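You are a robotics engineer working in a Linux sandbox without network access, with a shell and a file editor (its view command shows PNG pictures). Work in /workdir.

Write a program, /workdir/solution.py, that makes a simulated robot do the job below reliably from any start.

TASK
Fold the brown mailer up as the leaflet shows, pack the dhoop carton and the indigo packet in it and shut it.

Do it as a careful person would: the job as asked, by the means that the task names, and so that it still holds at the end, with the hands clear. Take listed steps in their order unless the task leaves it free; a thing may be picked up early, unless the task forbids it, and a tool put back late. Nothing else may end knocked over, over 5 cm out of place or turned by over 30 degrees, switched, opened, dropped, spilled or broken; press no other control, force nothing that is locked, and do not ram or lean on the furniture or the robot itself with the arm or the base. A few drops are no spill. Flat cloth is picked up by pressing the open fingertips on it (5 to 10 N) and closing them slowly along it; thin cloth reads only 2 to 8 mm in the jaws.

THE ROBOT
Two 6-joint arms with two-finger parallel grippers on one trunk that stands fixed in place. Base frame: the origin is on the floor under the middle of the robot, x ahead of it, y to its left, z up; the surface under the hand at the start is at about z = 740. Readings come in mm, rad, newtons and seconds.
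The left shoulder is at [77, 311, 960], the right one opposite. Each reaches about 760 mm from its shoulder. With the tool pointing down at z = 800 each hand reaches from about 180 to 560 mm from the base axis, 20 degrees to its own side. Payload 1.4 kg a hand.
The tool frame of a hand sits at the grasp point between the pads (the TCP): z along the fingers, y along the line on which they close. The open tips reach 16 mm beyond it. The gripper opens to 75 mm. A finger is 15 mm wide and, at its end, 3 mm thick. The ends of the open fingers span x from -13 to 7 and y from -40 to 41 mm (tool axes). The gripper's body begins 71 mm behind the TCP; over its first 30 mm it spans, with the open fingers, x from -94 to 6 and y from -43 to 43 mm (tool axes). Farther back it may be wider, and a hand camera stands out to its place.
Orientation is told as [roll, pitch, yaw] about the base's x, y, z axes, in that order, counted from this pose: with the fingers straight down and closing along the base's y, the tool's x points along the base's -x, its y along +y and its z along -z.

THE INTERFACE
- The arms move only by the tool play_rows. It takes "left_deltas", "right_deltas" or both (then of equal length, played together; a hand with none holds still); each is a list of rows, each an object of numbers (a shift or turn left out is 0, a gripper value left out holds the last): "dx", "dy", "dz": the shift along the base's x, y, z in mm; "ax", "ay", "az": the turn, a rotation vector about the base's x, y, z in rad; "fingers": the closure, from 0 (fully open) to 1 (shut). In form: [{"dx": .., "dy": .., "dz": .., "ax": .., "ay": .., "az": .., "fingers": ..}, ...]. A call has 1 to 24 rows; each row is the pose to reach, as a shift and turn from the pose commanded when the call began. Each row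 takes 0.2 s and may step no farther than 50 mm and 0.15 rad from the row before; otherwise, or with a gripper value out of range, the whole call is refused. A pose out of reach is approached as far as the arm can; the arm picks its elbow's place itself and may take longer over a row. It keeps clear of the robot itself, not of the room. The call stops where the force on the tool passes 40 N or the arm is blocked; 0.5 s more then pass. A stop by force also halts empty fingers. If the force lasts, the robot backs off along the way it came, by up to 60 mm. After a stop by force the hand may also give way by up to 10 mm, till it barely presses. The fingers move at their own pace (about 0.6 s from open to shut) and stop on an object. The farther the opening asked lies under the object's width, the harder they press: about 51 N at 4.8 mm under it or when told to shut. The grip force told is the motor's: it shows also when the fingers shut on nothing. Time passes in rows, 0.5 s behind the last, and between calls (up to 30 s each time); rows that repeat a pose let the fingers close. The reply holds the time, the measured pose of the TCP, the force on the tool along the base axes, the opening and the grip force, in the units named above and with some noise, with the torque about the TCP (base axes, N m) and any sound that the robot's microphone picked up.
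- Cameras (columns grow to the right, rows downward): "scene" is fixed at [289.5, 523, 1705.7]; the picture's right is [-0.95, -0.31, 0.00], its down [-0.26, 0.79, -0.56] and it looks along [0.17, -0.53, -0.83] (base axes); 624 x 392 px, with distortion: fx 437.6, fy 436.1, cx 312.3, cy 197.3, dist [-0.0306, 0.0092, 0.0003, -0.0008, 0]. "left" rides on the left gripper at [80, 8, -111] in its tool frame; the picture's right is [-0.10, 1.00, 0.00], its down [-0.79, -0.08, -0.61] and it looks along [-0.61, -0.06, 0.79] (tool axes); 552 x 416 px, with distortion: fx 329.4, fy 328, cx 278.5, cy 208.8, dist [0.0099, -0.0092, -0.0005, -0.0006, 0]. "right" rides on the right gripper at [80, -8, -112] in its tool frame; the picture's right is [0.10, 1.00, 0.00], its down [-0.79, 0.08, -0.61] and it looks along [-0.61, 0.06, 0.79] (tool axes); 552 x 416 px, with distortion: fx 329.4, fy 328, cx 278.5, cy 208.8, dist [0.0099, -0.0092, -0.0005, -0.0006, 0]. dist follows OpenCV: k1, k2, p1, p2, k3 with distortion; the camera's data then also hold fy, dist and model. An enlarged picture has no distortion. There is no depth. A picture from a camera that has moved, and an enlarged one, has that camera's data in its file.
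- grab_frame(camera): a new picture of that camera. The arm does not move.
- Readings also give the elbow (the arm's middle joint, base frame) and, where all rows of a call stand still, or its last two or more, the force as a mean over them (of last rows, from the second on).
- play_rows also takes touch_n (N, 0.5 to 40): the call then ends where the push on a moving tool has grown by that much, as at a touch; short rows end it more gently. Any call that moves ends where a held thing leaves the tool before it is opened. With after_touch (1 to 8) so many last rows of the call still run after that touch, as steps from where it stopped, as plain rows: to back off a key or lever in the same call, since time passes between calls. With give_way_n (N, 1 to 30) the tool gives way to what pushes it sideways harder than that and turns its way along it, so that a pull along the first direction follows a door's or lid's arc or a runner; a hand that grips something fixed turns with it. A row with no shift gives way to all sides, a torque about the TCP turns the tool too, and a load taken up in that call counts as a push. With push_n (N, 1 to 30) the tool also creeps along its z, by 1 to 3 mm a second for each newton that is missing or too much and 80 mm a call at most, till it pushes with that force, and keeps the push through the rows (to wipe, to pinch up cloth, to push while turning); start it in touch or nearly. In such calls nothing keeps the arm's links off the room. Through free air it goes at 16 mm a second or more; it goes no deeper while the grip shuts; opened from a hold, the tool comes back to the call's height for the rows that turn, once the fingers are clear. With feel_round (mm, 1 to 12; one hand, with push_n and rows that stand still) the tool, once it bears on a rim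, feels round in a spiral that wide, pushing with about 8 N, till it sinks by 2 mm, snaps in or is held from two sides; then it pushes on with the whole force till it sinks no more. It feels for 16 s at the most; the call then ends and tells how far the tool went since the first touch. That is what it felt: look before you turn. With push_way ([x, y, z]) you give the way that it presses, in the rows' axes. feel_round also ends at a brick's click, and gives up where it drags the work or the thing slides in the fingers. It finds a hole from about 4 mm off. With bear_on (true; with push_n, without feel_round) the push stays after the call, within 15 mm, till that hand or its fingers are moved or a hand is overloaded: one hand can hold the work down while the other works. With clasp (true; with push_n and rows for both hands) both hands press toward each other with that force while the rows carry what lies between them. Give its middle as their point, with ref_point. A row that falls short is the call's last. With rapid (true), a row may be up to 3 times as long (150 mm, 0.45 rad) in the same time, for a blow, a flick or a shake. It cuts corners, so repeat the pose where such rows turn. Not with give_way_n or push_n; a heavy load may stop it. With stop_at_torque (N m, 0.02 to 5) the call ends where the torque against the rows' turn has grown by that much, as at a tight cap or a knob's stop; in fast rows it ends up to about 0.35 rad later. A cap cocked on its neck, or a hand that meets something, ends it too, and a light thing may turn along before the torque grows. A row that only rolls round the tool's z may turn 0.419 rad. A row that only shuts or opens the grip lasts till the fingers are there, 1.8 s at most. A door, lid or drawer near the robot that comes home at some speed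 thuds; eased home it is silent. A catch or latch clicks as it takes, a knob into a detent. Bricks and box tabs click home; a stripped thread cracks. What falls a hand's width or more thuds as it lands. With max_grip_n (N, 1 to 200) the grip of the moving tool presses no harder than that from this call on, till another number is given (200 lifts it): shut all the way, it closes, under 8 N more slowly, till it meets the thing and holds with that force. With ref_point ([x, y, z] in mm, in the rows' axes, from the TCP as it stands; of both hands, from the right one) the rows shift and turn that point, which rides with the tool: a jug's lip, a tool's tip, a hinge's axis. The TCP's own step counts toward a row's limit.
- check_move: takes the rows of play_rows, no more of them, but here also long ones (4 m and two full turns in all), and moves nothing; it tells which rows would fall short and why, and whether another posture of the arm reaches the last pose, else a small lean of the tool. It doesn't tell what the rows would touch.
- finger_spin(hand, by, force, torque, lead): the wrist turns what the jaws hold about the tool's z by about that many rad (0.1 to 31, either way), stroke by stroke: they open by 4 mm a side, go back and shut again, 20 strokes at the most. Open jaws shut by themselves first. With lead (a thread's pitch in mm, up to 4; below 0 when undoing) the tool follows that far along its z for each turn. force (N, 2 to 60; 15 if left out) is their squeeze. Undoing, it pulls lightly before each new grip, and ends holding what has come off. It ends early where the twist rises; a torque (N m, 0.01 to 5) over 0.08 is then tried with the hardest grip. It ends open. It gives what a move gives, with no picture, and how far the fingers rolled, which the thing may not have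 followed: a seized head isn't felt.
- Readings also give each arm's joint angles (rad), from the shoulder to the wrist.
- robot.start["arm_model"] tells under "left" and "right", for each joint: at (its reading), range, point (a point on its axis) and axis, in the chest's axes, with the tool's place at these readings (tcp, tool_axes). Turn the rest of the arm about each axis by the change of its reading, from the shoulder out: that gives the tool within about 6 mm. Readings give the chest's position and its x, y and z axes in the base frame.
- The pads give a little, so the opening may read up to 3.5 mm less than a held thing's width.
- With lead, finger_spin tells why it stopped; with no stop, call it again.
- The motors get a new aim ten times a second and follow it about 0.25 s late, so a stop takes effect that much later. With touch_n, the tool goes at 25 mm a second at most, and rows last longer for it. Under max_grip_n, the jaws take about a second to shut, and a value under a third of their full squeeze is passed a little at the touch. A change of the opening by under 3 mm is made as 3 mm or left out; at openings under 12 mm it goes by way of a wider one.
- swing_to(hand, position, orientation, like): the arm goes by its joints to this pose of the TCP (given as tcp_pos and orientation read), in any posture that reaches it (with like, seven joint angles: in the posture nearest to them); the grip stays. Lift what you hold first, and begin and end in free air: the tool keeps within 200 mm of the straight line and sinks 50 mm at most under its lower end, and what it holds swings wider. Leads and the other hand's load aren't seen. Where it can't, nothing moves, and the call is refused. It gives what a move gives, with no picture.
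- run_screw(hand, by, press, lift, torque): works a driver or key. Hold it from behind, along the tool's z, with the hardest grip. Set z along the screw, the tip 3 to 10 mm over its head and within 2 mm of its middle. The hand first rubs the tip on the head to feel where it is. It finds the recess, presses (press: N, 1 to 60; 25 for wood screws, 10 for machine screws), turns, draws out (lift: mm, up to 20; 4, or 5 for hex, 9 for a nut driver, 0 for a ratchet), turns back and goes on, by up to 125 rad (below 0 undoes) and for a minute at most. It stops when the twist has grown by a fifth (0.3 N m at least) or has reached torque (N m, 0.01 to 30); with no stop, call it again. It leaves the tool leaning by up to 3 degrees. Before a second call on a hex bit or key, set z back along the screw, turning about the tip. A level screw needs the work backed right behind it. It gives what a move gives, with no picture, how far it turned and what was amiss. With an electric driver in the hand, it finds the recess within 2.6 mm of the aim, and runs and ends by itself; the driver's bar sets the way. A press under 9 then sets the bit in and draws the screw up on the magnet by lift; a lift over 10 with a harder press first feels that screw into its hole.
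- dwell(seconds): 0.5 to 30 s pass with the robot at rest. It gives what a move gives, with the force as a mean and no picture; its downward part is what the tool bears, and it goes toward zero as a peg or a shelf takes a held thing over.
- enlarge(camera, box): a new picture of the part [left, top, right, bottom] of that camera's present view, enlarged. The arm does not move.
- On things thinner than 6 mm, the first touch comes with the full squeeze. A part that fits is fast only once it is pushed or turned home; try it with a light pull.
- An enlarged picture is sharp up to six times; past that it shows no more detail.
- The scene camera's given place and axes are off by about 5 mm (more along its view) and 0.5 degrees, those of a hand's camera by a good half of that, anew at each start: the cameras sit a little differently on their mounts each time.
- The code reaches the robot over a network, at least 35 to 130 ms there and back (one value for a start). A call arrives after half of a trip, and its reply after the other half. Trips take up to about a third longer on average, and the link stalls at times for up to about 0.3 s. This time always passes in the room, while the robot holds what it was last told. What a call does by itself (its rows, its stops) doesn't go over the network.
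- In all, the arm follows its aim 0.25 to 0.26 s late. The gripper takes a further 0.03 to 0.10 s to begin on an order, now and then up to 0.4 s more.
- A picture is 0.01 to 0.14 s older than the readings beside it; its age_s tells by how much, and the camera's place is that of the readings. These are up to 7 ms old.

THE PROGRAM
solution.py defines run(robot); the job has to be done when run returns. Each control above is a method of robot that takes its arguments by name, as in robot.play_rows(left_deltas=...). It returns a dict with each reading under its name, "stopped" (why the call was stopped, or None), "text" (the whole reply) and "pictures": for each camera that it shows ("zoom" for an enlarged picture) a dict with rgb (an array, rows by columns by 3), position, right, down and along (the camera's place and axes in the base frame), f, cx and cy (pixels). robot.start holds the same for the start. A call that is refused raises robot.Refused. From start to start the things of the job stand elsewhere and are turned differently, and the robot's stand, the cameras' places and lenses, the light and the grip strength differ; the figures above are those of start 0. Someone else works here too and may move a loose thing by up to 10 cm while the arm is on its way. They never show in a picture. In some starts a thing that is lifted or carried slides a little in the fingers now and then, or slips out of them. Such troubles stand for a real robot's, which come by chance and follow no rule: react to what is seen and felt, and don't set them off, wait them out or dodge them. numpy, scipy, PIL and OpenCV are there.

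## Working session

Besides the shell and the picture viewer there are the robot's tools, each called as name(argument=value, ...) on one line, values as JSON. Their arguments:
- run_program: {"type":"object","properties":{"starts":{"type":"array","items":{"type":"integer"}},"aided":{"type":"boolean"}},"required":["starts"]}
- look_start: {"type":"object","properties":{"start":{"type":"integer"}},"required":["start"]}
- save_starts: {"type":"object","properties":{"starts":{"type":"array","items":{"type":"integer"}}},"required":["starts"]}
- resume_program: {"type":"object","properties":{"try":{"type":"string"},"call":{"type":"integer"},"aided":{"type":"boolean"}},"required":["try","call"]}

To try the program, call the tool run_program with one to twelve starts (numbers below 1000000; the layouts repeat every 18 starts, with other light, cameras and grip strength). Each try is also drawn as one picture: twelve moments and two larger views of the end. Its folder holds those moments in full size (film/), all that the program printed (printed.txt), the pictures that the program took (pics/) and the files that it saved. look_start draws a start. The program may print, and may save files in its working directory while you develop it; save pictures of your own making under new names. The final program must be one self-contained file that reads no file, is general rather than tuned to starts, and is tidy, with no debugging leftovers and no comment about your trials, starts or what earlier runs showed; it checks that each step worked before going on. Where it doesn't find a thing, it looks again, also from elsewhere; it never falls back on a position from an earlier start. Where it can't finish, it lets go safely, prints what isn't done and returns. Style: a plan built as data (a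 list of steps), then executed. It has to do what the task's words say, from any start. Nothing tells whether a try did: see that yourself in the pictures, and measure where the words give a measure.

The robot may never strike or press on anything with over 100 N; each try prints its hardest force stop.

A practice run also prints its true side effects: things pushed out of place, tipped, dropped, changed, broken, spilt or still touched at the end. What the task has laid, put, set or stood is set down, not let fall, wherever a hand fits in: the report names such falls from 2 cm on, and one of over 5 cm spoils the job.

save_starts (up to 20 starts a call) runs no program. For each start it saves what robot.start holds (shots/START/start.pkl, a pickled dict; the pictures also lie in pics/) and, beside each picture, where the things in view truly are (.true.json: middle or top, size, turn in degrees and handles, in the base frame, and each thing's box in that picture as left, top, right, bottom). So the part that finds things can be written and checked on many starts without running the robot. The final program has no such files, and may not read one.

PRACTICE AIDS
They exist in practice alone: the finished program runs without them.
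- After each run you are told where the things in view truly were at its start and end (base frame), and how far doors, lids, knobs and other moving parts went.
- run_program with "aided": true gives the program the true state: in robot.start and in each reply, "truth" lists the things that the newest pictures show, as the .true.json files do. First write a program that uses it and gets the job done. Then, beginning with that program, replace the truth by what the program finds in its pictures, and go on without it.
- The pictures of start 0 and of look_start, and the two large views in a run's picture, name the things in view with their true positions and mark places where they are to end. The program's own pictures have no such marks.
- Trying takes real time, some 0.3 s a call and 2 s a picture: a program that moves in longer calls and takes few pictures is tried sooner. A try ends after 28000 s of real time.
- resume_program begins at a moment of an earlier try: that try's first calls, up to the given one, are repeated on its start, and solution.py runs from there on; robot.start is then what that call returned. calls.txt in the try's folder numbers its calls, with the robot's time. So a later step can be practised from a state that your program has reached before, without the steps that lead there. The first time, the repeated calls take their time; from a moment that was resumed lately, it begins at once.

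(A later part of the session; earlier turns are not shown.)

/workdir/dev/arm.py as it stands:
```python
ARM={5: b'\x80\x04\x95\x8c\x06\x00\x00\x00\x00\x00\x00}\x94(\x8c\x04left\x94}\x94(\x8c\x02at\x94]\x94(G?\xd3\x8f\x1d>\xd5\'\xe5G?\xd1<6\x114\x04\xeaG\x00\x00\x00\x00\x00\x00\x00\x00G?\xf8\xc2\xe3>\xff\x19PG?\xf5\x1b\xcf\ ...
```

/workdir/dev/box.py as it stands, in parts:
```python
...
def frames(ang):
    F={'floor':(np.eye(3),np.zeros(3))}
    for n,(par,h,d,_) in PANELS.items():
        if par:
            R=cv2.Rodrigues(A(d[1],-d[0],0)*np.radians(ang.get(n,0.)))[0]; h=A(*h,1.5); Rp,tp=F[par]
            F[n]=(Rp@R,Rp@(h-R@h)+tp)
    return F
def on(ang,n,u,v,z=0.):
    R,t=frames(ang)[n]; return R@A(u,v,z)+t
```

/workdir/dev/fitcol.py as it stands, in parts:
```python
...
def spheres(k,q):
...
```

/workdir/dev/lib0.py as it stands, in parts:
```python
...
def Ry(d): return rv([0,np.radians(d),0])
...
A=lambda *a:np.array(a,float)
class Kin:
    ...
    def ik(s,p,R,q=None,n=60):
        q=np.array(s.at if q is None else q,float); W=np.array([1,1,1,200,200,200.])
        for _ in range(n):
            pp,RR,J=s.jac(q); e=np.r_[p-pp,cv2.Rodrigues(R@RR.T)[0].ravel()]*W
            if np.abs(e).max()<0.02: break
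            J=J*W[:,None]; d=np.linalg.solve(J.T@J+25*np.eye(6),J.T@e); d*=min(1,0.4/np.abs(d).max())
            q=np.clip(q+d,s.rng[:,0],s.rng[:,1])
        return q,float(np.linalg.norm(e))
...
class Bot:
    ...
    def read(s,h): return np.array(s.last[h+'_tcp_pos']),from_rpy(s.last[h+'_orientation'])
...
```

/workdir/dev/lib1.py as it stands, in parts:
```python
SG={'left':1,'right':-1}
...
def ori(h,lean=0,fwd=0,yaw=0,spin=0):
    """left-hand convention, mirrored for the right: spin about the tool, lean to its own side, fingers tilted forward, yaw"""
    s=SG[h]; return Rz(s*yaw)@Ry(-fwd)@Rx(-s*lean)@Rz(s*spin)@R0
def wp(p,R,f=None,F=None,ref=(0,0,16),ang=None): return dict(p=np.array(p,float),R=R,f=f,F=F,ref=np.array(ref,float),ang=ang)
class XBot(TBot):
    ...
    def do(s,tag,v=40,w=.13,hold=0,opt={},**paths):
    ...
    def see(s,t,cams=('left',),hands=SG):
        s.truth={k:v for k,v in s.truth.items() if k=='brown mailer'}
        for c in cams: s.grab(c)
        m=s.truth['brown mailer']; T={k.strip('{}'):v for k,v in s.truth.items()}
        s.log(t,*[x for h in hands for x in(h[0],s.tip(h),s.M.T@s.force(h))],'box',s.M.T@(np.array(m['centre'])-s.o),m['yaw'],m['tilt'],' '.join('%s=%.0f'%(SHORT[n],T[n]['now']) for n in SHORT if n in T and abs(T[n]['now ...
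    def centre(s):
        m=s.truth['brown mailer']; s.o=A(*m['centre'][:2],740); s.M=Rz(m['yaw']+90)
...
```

```bash
cd /workdir
cat >> dev/lib1.py <<'E'
def G(h,f,ph=0,tilt=0,F=None,u=0,th=75,r=30,dz=0,du=0):
    t=np.radians(th); p=A(u,SG[h]*(165+r*np.cos(t)),1.5+r*np.sin(t)); R=ori(h,90-th)@Ry(-tilt)
    c=A(-56.4*np.sign(ph),0,1.5); T=Ry(-ph)
    return wp(c+T@(p-c)+A(du,0,dz),T@R,f,F)
def both(fn): return {h:fn(h) for h in SG}
E
cat > dev/e14.py <<'E'
def run(robot):
    b=XBot(robot,5,(392,33),-84,{'left inner wall':75,'right inner wall':75})
    b.do('o',**both(lambda h:[G(h,.6),G(h,.6,0,48)]),hold=1)
    b.do('o',**both(lambda h:[G(h,1,0,48)]))
    b.do('u',**both(lambda h:[G(h,1,p,48,(0,0,-3.5),du=p*1.0) for p in np.linspace(0,-82,9)]),hold=1); b.see('up',('left','scene'))
    b.do('u',**both(lambda h:[G(h,1,p,48,(0,0,-1),du=p*1.0) for p in np.linspace(-82,0,7)]),hold=1); b.see('level',('scene',))
    b.do('o',right=[G('right',.6,0,48),G('right',.6,0,0)],hold=1)
    b.do('o',right=[G('right',1)])
    b.do('o',right=[G('right',1,F=(0,0,-12))],left=[G('left',.5,0,48)],hold=1)
    b.do('o',left=[G('left',.5,0,30,r=110)]); b.see('held',('left','scene')); b.centre(); b.ang.update({'back wall':33,'left inner wall':48})
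    def P(th,v=112,gap=None,Fp=0):
        el=np.interp(th,[30,70,100,150,170],[18,18,30,60,65]); a={'back wall':th}
        if gap is None: gap=np.interp(th,[30,90,120],[18,3,1])
        n=frames(a)['lid'][0][:,2]
        return wp(on(a,'lid',186,v,-gap),ori('left',90-el,np.interp(th,[30,90],[25,0])),1,Fp*n,ang=a)
    b.do('a',left=[wp((120,260,130),ori('left',60,20),1),P(33,165,30),P(33,112,30)],hold=1)
    last=33
    for th in(70,110,150,173):
        b.do('s%d_'%th,left=[P(t,np.interp(t,[110,150],[112,85]),Fp=1) for t in np.linspace(last,th,5)[1:]],hold=1,v=25); b.see('at %d'%th,('left',)); last=th
    b.do('r',left=[P(t,np.interp(t,[110,150],[112,85])) for t in np.linspace(173,80,8)]+[P(80,190,15)],v=35); b.see('rel',('left','scene'))
E
./mk e14 s70_0 s110_3 s173_3 | grep -v '^  [ou]' | sed 's/| r fing.*//; s/r fing+.right inner wall.*//' | grep -v '^  [a-z0-9_]* *$'
```

```text
IK right 63.5 [-4.8, -172.8, 61.4] [15.6, 85.4, 15.0, 88.0, 74.9, 19.6]
IK right 67.9 [-4.8, -172.8, 61.4] [15.6, 85.9, 13.8, 88.0, 74.9, 19.6]
call 3 u8 arms 302 ik 1 body 28 lim 0 (3, 3) rj4
call 6 u6 arms 300 ik 2 body 39 lim 0 (3, 3) rj4
  s70_0 l fing-/left lid wing 0 
  s70_1 l fing-/left lid wing 2 
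  s70_2 l fing+/left lid wing 0 
  s70_3 l fing+/left lid wing -1 
  s110_0 l fing+/left lid wing -0 
  s110_1 l fing+/left lid wing -0 
  s110_2 l fing+/left lid wing -1 
  s110_3 l fing+/left lid wing -0 
  s150_0 l fing+/left lid wing 1 
  r4 l fing+/left lid wing 1 
  r5 l fing+/left lid wing -0 
  r6 l fing-/left lid wing -1 
  r7 l fing+/left lid wing -0 
calls 25
```

```bash
cd /workdir && cat > /tmp/t.py <<'E'
import sys; sys.path.insert(0,'dev')
from geo import *
exec(open('dev/arm.py').read()); exec(open('dev/lib1.py').read())
m=pickle.loads(ARM[5]); K=Kin(m['left'],A(0,0,960.2))
for th in(75,55):
  for x in(260,300,340,380,420):
    ok=[]; q=K.at
    for t in list(range(0,-70,-2))+list(range(0,95,2)):
        if t==0: q=K.at
        R=Ry(-t)@ori('left',90-th); qq,e=K.ik(A(x,175,800)-R@A(0,0,16),R,q,200)
        mg=np.degrees(np.minimum(qq-K.rng[:,0],K.rng[:,1]-qq)).min()
        a,r,_=spheres(K,qq); d=np.stack([a[:,0]-164,np.maximum(a[:,2]-862,781-a[:,2])],1); sh=(np.linalg.norm(np.maximum(d,0),axis=1)+np.minimum(d.max(1),0)-r).min()
        if e<1: q=qq
        if e<1 and mg>4 and sh>10: ok.append(t)
    print(th,x,min(ok),max(ok))
E
python3 /tmp/t.py
```

```text
75 260 -52 22
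75 300 -44 22
75 340 -38 48
75 380 -30 64
75 420 -22 68
55 260 -60 12
55 300 -50 20
55 340 -42 54
55 380 -36 64
55 420 -28 68
```

```bash
cd /workdir; ls dev runs; cat mk lg
```

```text
dev:
arm.py
blank.py
box.py
cal.py
cal2.py
dry.py
e1.py
e10.py
e11.py
e12.py
e13.py
e14.py
e2.py
e3.py
e4.py
e5.py
e6.py
e7.py
e8.py
e9.py
fitcol.py
g.py
geo.py
lib0.py
lib1.py
mont.py
probe_arm.pkl
probe_body.pkl
rect.py

runs:
002_start17
003_start17
004_start0
005_start13
005_start5
005_start7
006_start5
007_start5
008_start5
009_start5
010_start5
011_start8
012_start5
013_start5
014_start5
015_start5
016_start5
017_start5
018_start5
019_start5
020_start5
021_start5
022_start5
023_start5
024_start5
#!/bin/bash
cd /workdir; e=$1; shift; cat dev/lib0.py dev/arm.py dev/box.py dev/lib1.py dev/$e.py > solution.py; python3 dev/dry.py 5 "$@"
#!/bin/bash
d=$(ls -d /workdir/runs/* | tail -1); echo $d; cat $d/log.txt; tail -1 $d/calls.txt | cut -c1-60
```

```bash
cd /workdir/dev; cat lib0.py lib1.py box.py
```

```text
import numpy as np, cv2, pickle, time
from scipy.spatial.transform import Rotation as Rot
R0=np.diag([-1.,1.,-1.])
def rv(v): return Rot.from_rotvec(v).as_matrix()
def logR(R): return Rot.from_matrix(R).as_rotvec()
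def from_rpy(o): return Rot.from_euler('xyz',o).as_matrix()@R0
def to_rpy(R): return Rot.from_matrix(R@R0).as_euler('xyz')
def Rz(d): return rv([0,0,np.radians(d)])
def Ry(d): return rv([0,np.radians(d),0])
def Rx(d): return rv([np.radians(d),0,0])
A=lambda *a:np.array(a,float)
class Kin:
    def __init__(s,m,chest):
        idx=[0,1,3,4,5,6]; s.idx=idx
        s.at=np.array(m['at'])[idx]; s.rng=np.array(m['range'])[idx]
        s.pt=np.array(m['point'])[idx]+chest; s.ax=np.array(m['axis'])[idx]; s.ax/=np.linalg.norm(s.ax,axis=1)[:,None]
        s.tcp=np.array(m['tcp'])+chest; s.R=Rot.from_matrix(np.array(m['tool_axes']).T).as_matrix()
    def chain(s,q):
        R=np.eye(3); t=np.zeros(3); P=[];X=[];F=[]
        for i in range(6):
            P.append(R@s.pt[i]+t); X.append(R@s.ax[i])
            Ri=cv2.Rodrigues(s.ax[i]*(q[i]-s.at[i]))[0]
            t=R@(s.pt[i]-Ri@s.pt[i])+t; R=R@Ri; F.append((R,t))
        return R@s.tcp+t,R@s.R,np.array(P),np.array(X),F
    def fk(s,q): return s.chain(q)[:2]
    def jac(s,q):
        p,R,P,X,_=s.chain(q)
        return p,R,np.vstack([np.cross(X,p-P).T,X.T])
    def ik(s,p,R,q=None,n=60):
        q=np.array(s.at if q is None else q,float); W=np.array([1,1,1,200,200,200.])
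        for _ in range(n):
            pp,RR,J=s.jac(q); e=np.r_[p-pp,cv2.Rodrigues(R@RR.T)[0].ravel()]*W
            if np.abs(e).max()<0.02: break
            J=J*W[:,None]; d=np.linalg.solve(J.T@J+25*np.eye(6),J.T@e); d*=min(1,0.4/np.abs(d).max())
            q=np.clip(q+d,s.rng[:,0],s.rng[:,1])
        return q,float(np.linalg.norm(e))
def project(c,P):
    d=np.asarray(P,float)-c['position']; z=d@c['along']; x=d@c['right']/z; y=d@c['down']/z
    if 'dist' in c:
        k1,k2,p1,p2,k3=c['dist']; r=x*x+y*y; g=1+r*(k1+r*(k2+r*k3))
        x,y=x*g+2*p1*x*y+p2*(r+2*x*x),y*g+p1*(r+2*y*y)+2*p2*x*y
    return np.stack([x*c['f']+c['cx'],y*c.get('fy',c['f'])+c['cy']],-1),z
class Bot:
    def __init__(s,robot,state=None):
        s.r=robot; s.last=robot.start; s.lines=[]; s.n=0
        s.cmd={h:s.read(h) for h in ('left','right')}
        s.truth={}
        s.note(robot.start)
        if 'arm_model' in robot.start:
            s.kin={h:Kin(robot.start['arm_model'][h],np.array(robot.start['chest position'])) for h in s.cmd}
    def note(s,r):
        if 'left_tcp_pos' in r: s.last=r
        for t in r.get('truth',[]): s.truth[t['name'].replace('brown mailer ','')]=t
        return r
    def log(s,*a):
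        t=' '.join(str(np.round(x,1).tolist()) if isinstance(x,(np.ndarray,float,np.floating)) else str(x) for x in a)
        open('log.txt','a').write(t+'\n')
    def read(s,h): return np.array(s.last[h+'_tcp_pos']),from_rpy(s.last[h+'_orientation'])
    def q(s,h): return np.array(s.last[h+'_joint angles'])[[0,1,3,4,5,6]]
    def force(s,h): return np.array(s.last.get(h+'_mean force',s.last[h+'_ft_force']))
    def go(s,v=40,w=0.13,hold=0,opt={},**paths):
        """paths: hand=[(p,R[,fingers]),...], all of equal length"""
        H=list(paths); rows={h:[] for h in H}; cur={h:s.cmd[h] for h in H}
        for k in range(len(paths[H[0]])):
            n=1
            for h in H:
                p,R=paths[h][k][:2]
                n=max(n,int(np.ceil(np.linalg.norm(p-cur[h][0])/v)),int(np.ceil(np.linalg.norm(logR(R@cur[h][1].T))/w)))
            for h in H:
                p,R=paths[h][k][:2]; f=paths[h][k][2] if len(paths[h][k])>2 else None
                d=logR(R@cur[h][1].T)
                for i in range(1,n+1): rows[h].append((cur[h][0]+(p-cur[h][0])*i/n,rv(d*i/n)@cur[h][1],f))
                cur[h]=(p,R)
        for h in H: rows[h]+=[rows[h][-1]]*hold
        for a in range(0,len(rows[H[0]]),24):
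            kw={}
            for h in H:
                L=[]
                for p,R,f in rows[h][a:a+24]:
                    d=p-s.cmd[h][0]; e=logR(R@s.cmd[h][1].T)
                    r=dict(zip(('dx','dy','dz','ax','ay','az'),map(float,np.r_[d,e])))
                    if f is not None: r['fingers']=float(f)
                    L.append(r)
                kw[h+'_deltas']=L
            r=s.note(s.r.play_rows(**kw,**opt)); s.n+=1
            if r['stopped']:
                s.log('STOP',r['stopped'][:110])
                for h in H:
                    pts=[s.cmd[h]]+[x[:2] for x in rows[h][a:a+24]]; m=s.read(h)[0]; best=None
                    for (p0,Ra),(p1,Rb) in zip(pts,pts[1:]):
                        t=np.clip((m-p0)@(p1-p0)/max((p1-p0)@(p1-p0),1e-9),0,1); c=p0+t*(p1-p0); e=np.linalg.norm(c-m)
                        if best is None or e<best[0]: best=(e,c,rv(t*logR(Rb@Ra.T))@Ra)
                    s.cmd[h]=best[1:]
                return r
            for h in H: s.cmd[h]=rows[h][a:a+24][-1][:2]
            extra=[l for l in r['text'].split('\n') if not l.startswith(('clock','left_','right_','chest','left joints','right joints','stops so far'))]
            if extra: s.log('  >>',' | '.join(extra)[:300])
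            for h in H:
                if h+' hand out of reach' in r['text']: s.cmd[h]=s.read(h); return r
        return r
    def grab(s,c):
        r=s.note(s.r.grab_frame(camera=c)); return r['pictures'][c]
    def zoom(s,c,box):
        r=s.note(s.r.enlarge(camera=c,box=[float(b) for b in box])); return r['pictures']['zoom']
    def zoom_at(s,P,half,name=None):
        c=s.r.start['pictures']['scene'] if not hasattr(s,'scene') else s.scene
        (x,y),z=project(c,P); w=half*c['f']/z
        p=s.zoom('scene',[max(0,x-w*1.3),max(0,y-w*.8),min(623,x+w*1.3),min(391,y+w*.8)])
        if name: cv2.imwrite(name+'.png',p['rgb'][...,::-1])
        return p
OFF={5:{'left':[0.03,-0.16,0.16,0.9,0.99,0.94],'right':[1.44,-0.85,0.63,-2.02,1.9,-1.57]},
     7:{'left':[-1.05,0.41,0.38,0.7,-2.,-0.06],'right':[0.36,-0.69,1.21,-2.17,-0.26,-0.43]}}
class TBot(Bot):
    """true-pose control of the finger tip in the mailer's frame"""
    def setup(s,start,o,yaw):
        s.off={h:np.radians(OFF[start][h]) for h in s.cmd}; s.o=A(*o,740); s.M=Rz(yaw+90); s.qq={h:s.q(h) for h in s.cmd}
    ref={'left':A(0,0,16),'right':A(0,0,16)}
    KJ=A(70,80,80,11,9,5)
    def conv(s,h,p,R,F=None):
        R=s.M@R; P=s.o+s.M@np.array(p,float)-R@s.ref[h]
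        q,e=s.kin[h].ik(P,R,s.qq[h]); s.qq[h]=q
        if e>1: s.log('IK',h,e,np.array(p,float),np.degrees(q))
        if F is not None:
            F=s.M@np.array(F,float); J=s.kin[h].jac(q)[2]
            q=q+J.T@np.r_[F,np.cross(R@s.ref[h],F)]/1000/s.KJ
        return s.kin[h].fk(q-s.off[h])
    def mv(s,v=40,w=.13,hold=0,opt={},**paths):
        return s.go(v=v,w=w,hold=hold,opt=opt,**{h:[s.conv(h,*x[:2],*x[3:4])+tuple(x[2:3]) for x in P] for h,P in paths.items()})
    def tip(s,h):
        q,_=s.kin[h].ik(*s.read(h),s.q(h)); p,R=s.kin[h].fk(q+s.off[h]); return s.M.T@(p+R@s.ref[h]-s.o)
    def ori(s,h):
        q,_=s.kin[h].ik(*s.read(h),s.q(h)); return s.M.T@s.kin[h].fk(q+s.off[h])[1]
    def recentre(s,c='left'):
        s.grab(c); m=s.truth['brown mailer']; s.o=A(*m['centre'][:2],740); s.M=Rz(m['yaw']+90)
    def W(s,*p): return s.o+s.M@A(*p)
    def st(s,tag,*names):
        m=s.truth['brown mailer']
        s.log(tag,'t',s.last['clock'],*[x for h in s.cmd for x in(h[0],s.tip(h),s.M.T@s.force(h))],'| box',s.M.T@(np.array(m['centre'])-s.o),m['yaw'],m['tilt'],{n:s.truth[n]['now'] for n in names if n in s.truth})
def tool(z,x):
    z=np.array(z,float); z/=np.linalg.norm(z); x=np.array(x,float); x=x-z*(x@z); x/=np.linalg.norm(x)
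    return np.array([x,np.cross(z,x),z]).T

def spat(d,el,xs):
    """tool pointing along the level direction d, el degrees below level; x toward side xs"""
    e=np.radians(el); return tool((d[0]*np.cos(e),d[1]*np.cos(e),-np.sin(e)),xs)
def lowtip(R,w): return A(0,-np.sign(R[2,1])*(w/2+1),16)
SG={'left':1,'right':-1}
SHORT={'front wall':'F','back wall':'B','lid':'L','tuck flap':'T'}
for _n in SG:
    for _k,_s in(('front ear','fe'),('back ear','be'),('lid wing','w'),('outer wall','o'),('wall top','t'),('inner wall','i')): SHORT[_n+' '+_k]=_n[0]+_s
def ori(h,lean=0,fwd=0,yaw=0,spin=0):
    """left-hand convention, mirrored for the right: spin about the tool, lean to its own side, fingers tilted forward, yaw"""
    s=SG[h]; return Rz(s*yaw)@Ry(-fwd)@Rx(-s*lean)@Rz(s*spin)@R0
def wp(p,R,f=None,F=None,ref=(0,0,16),ang=None): return dict(p=np.array(p,float),R=R,f=f,F=F,ref=np.array(ref,float),ang=ang)
class XBot(TBot):
    def __init__(s,robot,start,o,yaw,ang={}):
        s.r=robot; s.dry=type(robot).__name__=='Fake'; s.last=robot.start; s.n=0; s.truth={}; s.ang=dict(ang)
        m=pickle.loads(ARM[start]); s.kin={h:Kin(m[h],A(0,0,960.2)) for h in SG}
        if 'left_tcp_pos' not in s.last: s.last=robot.dwell(seconds=.5)
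        s.cmd={h:s.read(h) for h in SG}; s.setup(start,o,yaw); s.ref=dict(s.ref)
    def do(s,tag,v=40,w=.13,hold=0,opt={},**paths):
        out={h:[] for h in paths}
        for k in range(len(list(paths.values())[0])):
            W={}
            for h,P in paths.items():
                x=P[k]; s.ref[h]=x['ref']; out[h].append(s.conv(h,x['p'],x['R'],x['F'])+(x['f'],)); s.ang.update(x['ang'] or {})
                W[h]=(x['p']-x['R']@x['ref'],x['R'],x['f'])
            if s.dry: s.r.way(s,'%s%d'%(tag,k),W,s.ang)
        return s.go(v=v,w=w,hold=hold,opt=opt,**out)
    def see(s,t,cams=('left',),hands=SG):
        s.truth={k:v for k,v in s.truth.items() if k=='brown mailer'}
        for c in cams: s.grab(c)
        m=s.truth['brown mailer']; T={k.strip('{}'):v for k,v in s.truth.items()}
        s.log(t,*[x for h in hands for x in(h[0],s.tip(h),s.M.T@s.force(h))],'box',s.M.T@(np.array(m['centre'])-s.o),m['yaw'],m['tilt'],' '.join('%s=%.0f'%(SHORT[n],T[n]['now']) for n in SHORT if n in T and abs(T[n]['now'])>.7))
    def centre(s):
        m=s.truth['brown mailer']; s.o=A(*m['centre'][:2],740); s.M=Rz(m['yaw']+90)
def side_clasp(b,th,N=9,u=0,v=8):
    def P(h,v,z,a,Fv=0,Fz=0,ang=None): return wp((u,v*SG[h],z),ori(h,a),0,(0,-Fv*SG[h],Fz),(0,38*SG[h],16),ang)
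    v0,L=161,65.5; e=v0+L
    b.do('ca',**{h:[P(h,e+14,100,15),P(h,e+14,8,15)] for h in SG})
    b.do('cb',**{h:[P(h,e+12,0,15,0,-4),P(h,e,0,15,2,-4),P(h,e,0,15,N,-4)] for h in SG},hold=1,v=8); b.see('clasped')
    def Q(h,d):
        t=np.radians(d); g=np.radians(d-min(d/2,20))
        return P(h,v0+L*np.cos(t),L*np.sin(t),15+d*.2,N*np.cos(g),-N*np.sin(g),{h+' wall top':d/2,h+' inner wall':d/2})
    b.do('cc',**{h:[Q(h,d) for d in np.linspace(0,th,8)[1:]] for h in SG},hold=1,v=v*2); b.see('up')
    t=np.radians(th)
    b.do('cd',**{h:[P(h,v0+L*np.cos(t),L*np.sin(t),25),P(h,e+15,L*np.sin(t)+5,25,ang={h+' wall top':th/2-22,h+' inner wall':th/2-22}),P(h,e+30,120,25)] for h in SG},v=20); b.see('off',('left','right'))
def chain(b,h): return {n:b.truth[k]['now'] for n in(h+' outer wall',h+' wall top',h+' inner wall') for k in(n,'{%s}'%n) if k in b.truth}
def G(h,f,ph=0,tilt=0,F=None,u=0,th=75,r=30,dz=0,du=0):
    t=np.radians(th); p=A(u,SG[h]*(165+r*np.cos(t)),1.5+r*np.sin(t)); R=ori(h,90-th)@Ry(-tilt)
    c=A(-56.4*np.sign(ph),0,1.5); T=Ry(-ph)
    return wp(c+T@(p-c)+A(du,0,dz),T@R,f,F)
def both(fn): return {h:fn(h) for h in SG}
def _m(half): return half+[(u,-v) for u,v in half[::-1] if v]
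PANELS={'floor':(None,None,None,_m([(-56.4,93.3),(56.4,93.3)])),
 'front wall':('floor',(-56.4,0),(-1,0),_m([(-111,0),(-113,6),(-117,9.5),(-121.4,10.5),(-121.4,90),(-56.4,90)])),
 'back wall':('floor',(56.4,0),(1,0),_m([(56.4,90),(121.5,90)])),
 'lid':('back wall',(121.5,0),(1,0),_m([(121.5,82.2),(230.8,82.2)])),
 'tuck flap':('lid',(230.8,0),(1,0),_m([(230.8,77),(266,77),(274.5,75.3),(281.5,70.6),(286.3,63.5),(288,55)]))}
for _n,_s in(('left',1),('right',-1)):
    for _k,_p,_v,_P in(('front ear','front wall',90,[(-119.4,90),(-117.5,117),(-103.5,141.5),(-63,141.5),(-59.3,137.5),(-59.3,90)]),
        ('back ear','back wall',90,[(119.4,90),(117.5,117),(103.5,141.5),(63,141.5),(59.3,137.5),(59.3,90)]),
        ('lid wing','lid',82.2,[(123.5,82.2),(125,91),(129,101),(135.5,110),(144,118.5),(155,127.5),(169.5,137.5),(203.5,137.5),(222.8,82.2)]),
        ('outer wall','floor',93.3,[(-57.5,93.3),(-57.5,158.4),(57.5,158.4),(57.5,93.3)]),
        ('wall top',_n+' outer wall',158.4,[(-53.3,158.4),(-53.1,165.1),(53.1,165.1),(53.3,158.4)]),
        ('inner wall',_n+' wall top',165.1,[(-53.1,165.1),(-50.5,226.5),(50.5,226.5),(53.1,165.1)])):
        PANELS[_n+' '+_k]=(_p,(0,_s*_v),(0,_s),[(u,_s*v) for u,v in _P])
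def frames(ang):
    F={'floor':(np.eye(3),np.zeros(3))}
    for n,(par,h,d,_) in PANELS.items():
        if par:
            R=cv2.Rodrigues(A(d[1],-d[0],0)*np.radians(ang.get(n,0.)))[0]; h=A(*h,1.5); Rp,tp=F[par]
            F[n]=(Rp@R,Rp@(h-R@h)+tp)
    return F
def on(ang,n,u,v,z=0.):
    R,t=frames(ang)[n]; return R@A(u,v,z)+t
```

```bash
cd /workdir/dev; cat e13.py; echo ------; cat e14.py; echo -----; cat dry.py geo.py; echo ----; cat e11.py; cat e12.py
```

```text
def run(robot):
    b=XBot(robot,5,(392,33),-84,{'left inner wall':70,'right inner wall':70})
    def G(h,f,ph=0,tilt=0,F=None,u=0,th=75,r=30,dz=0):
        t=np.radians(th); p=A(u,SG[h]*(165+r*np.cos(t)),1.5+r*np.sin(t)); R=ori(h,90-th)@Ry(-tilt)
        c=A(-56.4*np.sign(ph),0,1.5); T=Ry(-ph)
        return wp(c+T@(p-c)+A(ph*(1.1 if ph<0 else .9),0,dz),T@R,f,F)
    both=lambda *L:{h:[G(h,*a,**k) for a,k in L] for h in SG}
    b.do('o',**both(((.6,),{}),((.6,0,33),{})),hold=1)
    b.do('o',**both(((1,0,33),{})))
    for ph in(-25,-55):
        b.do('u',**both(*[((1,p,33,(0,0,-3)),{}) for p in np.linspace(ph+25,ph,4)]),hold=1); b.see('up %d'%ph,('left','scene'))
    b.do('u',**both(*[((1,p,33,(0,0,-1)),{}) for p in np.linspace(-55,0,6)]),hold=1); b.see('level',('scene',))
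    b.do('o',**both(((.6,0,33),{}),((.6,0,-10),{})),hold=1)
    b.do('o',**both(((1,0,-10),{})))
    for ph in(30,60):
        b.do('d',**both(*[((1,p,-10,(0,0,-4)),{}) for p in np.linspace(ph-30,ph,4)]),hold=1); b.see('down %d'%ph,('left','scene'))
    b.r.dwell(seconds=30); b.see('held',('scene',))
    b.do('d',**both(*[((1,p,-10,(0,0,-1)),{}) for p in np.linspace(60,0,6)]),hold=1)
    b.do('o',**both(((.4,0,-10),{}),((.4,0,0),dict(r=130))),hold=1); b.see('free',('left','scene'))
------
def run(robot):
    b=XBot(robot,5,(392,33),-84,{'left inner wall':75,'right inner wall':75})
    b.do('o',**both(lambda h:[G(h,.6),G(h,.6,0,48)]),hold=1)
    b.do('o',**both(lambda h:[G(h,1,0,48)]))
    b.do('u',**both(lambda h:[G(h,1,p,48,(0,0,-3.5),du=p*1.0) for p in np.linspace(0,-82,9)]),hold=1); b.see('up',('left','scene'))
    b.do('u',**both(lambda h:[G(h,1,p,48,(0,0,-1),du=p*1.0) for p in np.linspace(-82,0,7)]),hold=1); b.see('level',('scene',))
    b.do('o',right=[G('right',.6,0,48),G('right',.6,0,0)],hold=1)
    b.do('o',right=[G('right',1)])
    b.do('o',right=[G('right',1,F=(0,0,-12))],left=[G('left',.5,0,48)],hold=1)
    b.do('o',left=[G('left',.5,0,30,r=110)]); b.see('held',('left','scene')); b.centre(); b.ang.update({'back wall':33,'left inner wall':48})
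    def P(th,v=112,gap=None,Fp=0):
        el=np.interp(th,[30,70,100,150,170],[18,18,30,60,65]); a={'back wall':th}
        if gap is None: gap=np.interp(th,[30,90,120],[18,3,1])
        n=frames(a)['lid'][0][:,2]
        return wp(on(a,'lid',186,v,-gap),ori('left',90-el,np.interp(th,[30,90],[25,0])),1,Fp*n,ang=a)
    b.do('a',left=[wp((120,260,130),ori('left',60,20),1),P(33,165,30),P(33,112,30)],hold=1)
    last=33
    for th in(70,110,150,173):
        b.do('s%d_'%th,left=[P(t,np.interp(t,[110,150],[112,85]),Fp=1) for t in np.linspace(last,th,5)[1:]],hold=1,v=25); b.see('at %d'%th,('left',)); last=th
    b.do('r',left=[P(t,np.interp(t,[110,150],[112,85])) for t in np.linspace(173,80,8)]+[P(80,190,15)],v=35); b.see('rel',('left','scene'))
-----
import sys,os,json; sys.path.insert(0,'/workdir/dev')
from geo import *
n=sys.argv[1]; st=pickle.load(open(f'/workdir/shots/{n}/start.pkl','rb')); st['truth']=json.load(open(f'/workdir/shots/{n}/pics/000_scene.true.json'))['things']
show=sys.argv[2:]; ims=[]
class Fake:
    Refused=Exception; dry=True
    def __init__(s):
        s.start=st; s.r=dict(st); s.K={h:Kin(st['arm_model'][h],A(0,0,960.2)) for h in('left','right')}; s.q={h:s.K[h].at for h in s.K}; s.n=0; s.w={h:75 for h in s.K}; s.T={}; s.tag=''
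    def way(s,b,tag,W,ang):
        """W: hand -> (p,R,fingers) true tool pose in the box frame"""
        s.tag=tag
        for h,(p,R,f) in W.items():
            if f is not None: s.w[h]=75*(1-f)
            s.T[h]=(p,R,s.w[h])
        msg=[]
        for h in s.T:
            c=[x for x in clear(*s.T[h],ang) if x[0]<4][:2]
            if c: msg.append(h[0]+' '+', '.join('%s/%s %.0f'%(g,n,d) for d,g,n in c))
        if len(s.T)==2:
            from scipy.spatial import cKDTree
            P=[cl(w)[0]@R.T+p for p,R,w in s.T.values()]; d=cKDTree(P[0]).query(P[1])[0].min()
            if d<25: msg.append('hands %.0f'%d)
        if msg: print(' ',tag,' | '.join(msg))
        if tag in show: ims.append(draw(list(s.T.values()),ang)); cv2.putText(ims[-1],tag,(5,15),0,.5,(0,0,0))
    def play_rows(s,**k):
        s.n+=1; H=[h for h in s.K if h+'_deltas' in k]; base={h:(np.array(s.r[h+'_tcp_pos']),from_rpy(s.r[h+'_orientation'])) for h in H}; s.r=dict(s.r); w=[1e9,0,1e9,1e9,None,None]
        for i in range(len(k[H[0]+'_deltas'])):
            for h in H:
                d=k[h+'_deltas'][i]; p=base[h][0]+[d.get(x,0) for x in('dx','dy','dz')]; R=rv([d.get(x,0) for x in('ax','ay','az')])@base[h][1]
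                s.q[h],e=s.K[h].ik(p,R,s.q[h]); w[1]=max(w[1],e); s.r[h+'_tcp_pos']=p; s.r[h+'_orientation']=to_rpy(R); s.r[h+'_joint angles']=np.insert(s.q[h],2,0)
                m=np.degrees(np.minimum(s.q[h]-s.K[h].rng[:,0],s.K[h].rng[:,1]-s.q[h]))
                if m.min()<w[3]: w[3]=m.min(); w[5]=h[0]+'j%d'%(m.argmin()+1)
            (a,ra,ga),(c,rc,gc)=[spheres(s.K[h],s.q[h]) for h in s.K]; D=np.linalg.norm(a[:,None]-c[None],axis=2)-ra[:,None]-rc[None]
            if D.min()<w[0]: w[0]=D.min(); i,j=np.unravel_index(D.argmin(),D.shape); w[4]=(int(ga[i]),int(gc[j]))
            for a,r in((a,ra),(c,rc)):
                d=np.stack([a[:,0]-164,np.maximum(a[:,2]-862,781-a[:,2])],1); w[2]=min(w[2],(np.linalg.norm(np.maximum(d,0),axis=1)+np.minimum(d.max(1),0)-r).min())
        if w[0]<15 or w[1]>1 or w[2]<8 or w[3]<3: print('call',s.n,s.tag,'arms %.0f ik %.0f body %.0f lim %.0f'%tuple(w[:4]),*w[4:])
        return s.r
    def dwell(s,**k): s.n+=1; return s.r
    def grab_frame(s,camera): s.n+=1; return {'pictures':st['pictures'],'truth':st['truth']}
    def enlarge(s,camera,box): s.n+=1; return {'pictures':{'zoom':st['pictures'][camera]}}
os.makedirs('/tmp/dry',exist_ok=True); os.chdir('/tmp/dry'); open('log.txt','w')
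g={}; exec(open('/workdir/solution.py').read(),g); f=Fake(); g['run'](f); print('calls',f.n); os.system('grep IK log.txt | head -5')
if ims: cv2.imwrite('/tmp/a.png',np.vstack(ims))
import sys; sys.path.insert(0,'/workdir/dev')
from lib0 import *
exec(open('/workdir/dev/box.py').read())
from fitcol import spheres
ZS=[16,8,0,-10,-20,-30,-40,-47,-54]; XL=np.interp(ZS,[-54,-50,-40,-20,0,16],[-94,-80,-60,-39,-21,-6]); TH=np.interp(ZS,[-54,-47,-40,-20,-10,0,16],[30,29,25,14,9.5,6,2])
def cloud(w):
    P=[];G=[]
    for s in(1,-1):
        for z,xl,th in zip(ZS,XL,TH):
            for x in np.linspace(xl,6,max(2,int((6-xl)/8))):
                for y in np.linspace(0,th,2+int(th/12)): P.append((x,s*(w/2+y),z)); G.append(('tip' if z>=0 else 'fing')+'+-'[s<0])
    def box(x0,x1,y0,y1,z0,z1,g,st=11):
        for x in np.linspace(x0,x1,2+int((x1-x0)/st)):
            for y in np.linspace(y0,y1,2+int((y1-y0)/st)):
                for z in(z0,z1): P.append((x,y,z)); G.append(g)
    box(-94,6,-30-w/2,30+w/2,-68,-58,'plate'); box(-90,2,-45,45,-88,-70,'body'); box(67,93,-20,20,-130,-106,'cam'); box(-15,70,-10,10,-125,-116,'stalk')
    for z in range(-100,-200,-15):
        for a in np.arange(12)*np.pi/6: P.append((-44.6+31*np.cos(a),31*np.sin(a),z)); G.append('motor')
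    return np.array(P),np.array(G)
_c={}
def cl(w):
    w=round(w/5)*5
    if w not in _c: _c[w]=cloud(w)
    return _c[w]
def pdist(P,poly):
    a=np.array(poly,float); b=np.roll(a,-1,0); d=b-a; q=P[:,None,:2]-a[None]
    t=np.clip((q*d).sum(2)/(d*d).sum(1),0,1); e=np.linalg.norm(q-t[...,None]*d,axis=2).min(1)
    c=((a[:,1]>P[:,1:2])!=(b[:,1]>P[:,1:2]))&(P[:,:1]<a[:,0]+(P[:,1:2]-a[:,1])*d[:,0]/np.where(d[:,1]==0,1e-9,d[:,1]))
    e[c.sum(1)%2==1]=0
    return e,P[:,2]-1.5
def clear(p,R,w,ang,skip=('tip',)):
    """least distance of the gripper (box frame) from each panel: list of (d,part,panel)"""
    P,G=cl(w); k=np.array([not g.startswith(skip) for g in G]); P=P[k]@R.T+p; G=G[k]; out=[]
    for n,(Rn,t) in frames(ang).items():
        e,z=pdist((P-t)@Rn,PANELS[n][3]); d=np.hypot(e,z)-1.5; i=d.argmin(); out.append((d[i],G[i],n))
    i=P[:,2].argmin(); out.append((P[i,2],G[i],'table'))
    return sorted(out)
def draw(items,ang,views=((-60,25),(0,0),(-90,0)),sc=1.1,size=(420,420)):
    ims=[]
    for az,el in views:
        a,e=np.radians([az,el]); f=A(np.cos(a)*np.cos(e),np.sin(a)*np.cos(e),-np.sin(e)); r=np.cross(f,A(0,0,1)) if el<89 else A(0,-1,0); r/=np.linalg.norm(r); d=np.cross(f,r)
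        im=np.full((size[1],size[0],3),255,np.uint8); pr=lambda P:np.round(np.stack([(P-A(20,0,100))@r,(P-A(20,0,100))@d],-1)*sc+A(*size)/2).astype(np.int32)
        for n,(R,t) in frames(ang).items(): cv2.polylines(im,[pr(np.c_[PANELS[n][3],np.full(len(PANELS[n][3]),1.5)]@R.T+t)],True,(40,90,160),1,cv2.LINE_AA)
        for (p,R,w),c in zip(items,((200,0,0),(0,150,0))):
            for x in pr(cl(w)[0]@R.T+p): cv2.circle(im,tuple(map(int,x)),1,c,-1)
        ims.append(im)
    return np.hstack(ims)
----
def run(robot):
    b=XBot(robot,5,(393,37),-84)
    side_clasp(b,75); b.centre()
    a={h:sum(chain(b,h).values()) if not b.dry else 30 for h in SG}; b.log(a)
    def G(h,th,r,f,F=None,el=None):
        t=np.radians(th); return wp((0,SG[h]*(162+r*np.cos(t)),1.5+r*np.sin(t)),ori(h,90-(el or th)),f,F,ang={h+' wall top':th/2,h+' inner wall':th/2})
    b.do('g',**{h:[G(h,a[h],95,.62,el=max(a[h],30)),G(h,a[h],35,.62,el=max(a[h],30))] for h in SG},v=25,hold=1)
    b.do('g',**{h:[G(h,max(a[h],30),35,1)] for h in SG}); b.see('grip'); b.log(b.last['left_width'],b.last['right_width'])
    last=35
    for th in(80,108):
        b.do('r',**{h:[G(h,t,35,1,(0,0,-3)) for t in np.linspace(last,th,6)] for h in SG},hold=1); b.see('at %d'%th); last=th
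        b.do('o',**{h:[G(h,th-25,35,1),G(h,th-25,35,.2)] for h in SG},hold=1); b.see('open',('left','right'))
        b.r.dwell(seconds=10); b.see('wait',('left','right'))
        b.do('o',**{h:[G(h,th-35,35,1)] for h in SG},hold=1); last=th-35
def run(robot):
    b=XBot(robot,5,(392,33),-84,{'left inner wall':70,'right inner wall':70})
    def G(h,th,r,f,F=None,el=None,dv=0):
        t=np.radians(th); return wp((0,SG[h]*(165+dv+r*np.cos(t)),1.5+r*np.sin(t)),ori(h,90-(el or th)),f,F,ang={h+' inner wall':th})
    def P(h,th,r,Fp=0,lean=20,off=0):
        t=np.radians(th); n=A(0,-np.sin(t)*SG[h],np.cos(t)); return wp(A(0,SG[h]*(165+r*np.cos(t)),1.5+r*np.sin(t))-n*(4+off),ori(h,lean),1,Fp*n,ang={h+' inner wall':th})
    b.do('o',right=[G('right',60,35,1),G('right',60,35,.4),G('right',60,110,.4),P('right',35,95),P('right',35,50,lean=50)],hold=1)
    b.do('o',left=[G('left',70,35,1,(0,0,-6))])
    last=35
    for th in(135,175):
        b.do('p',right=[P('right',t,50,1.5,lean=np.interp(t,[35,90,135],[50,45,10])) for t in np.linspace(last,th,8)[1:]],hold=1,v=20); b.see('at %d'%th,('right',))
        b.do('q',right=[P('right',t,50,0,lean=np.interp(t,[35,90,135],[50,45,10])) for t in np.linspace(th,50,6)[1:]],hold=1,v=25); b.see('rel',('right',)); last=50
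    b.do('o',left=[G('left',40,35,1,(0,0,-1)),G('left',25,35,1,el=25)],hold=1); b.see('rev',('left',))
    b.do('o',left=[G('left',40,35,1),G('left',40,35,.3),G('left',40,120,.3,el=60)],hold=1); b.see('rel',('left',))
    b.do('o',left=[wp((0,190,100),ori('left',-10),1),wp((0,200,40),ori('left',-10),1),wp((0,215,4),ori('left',-10),1,(0,0,-4))],hold=1,v=20); b.see('flat',('left',))
    b.do('o',left=[wp((0,200,40),ori('left',-10),1),wp((0,200,130),ori('left',0),0)],hold=1,v=20); b.see('rel',('left',))
```

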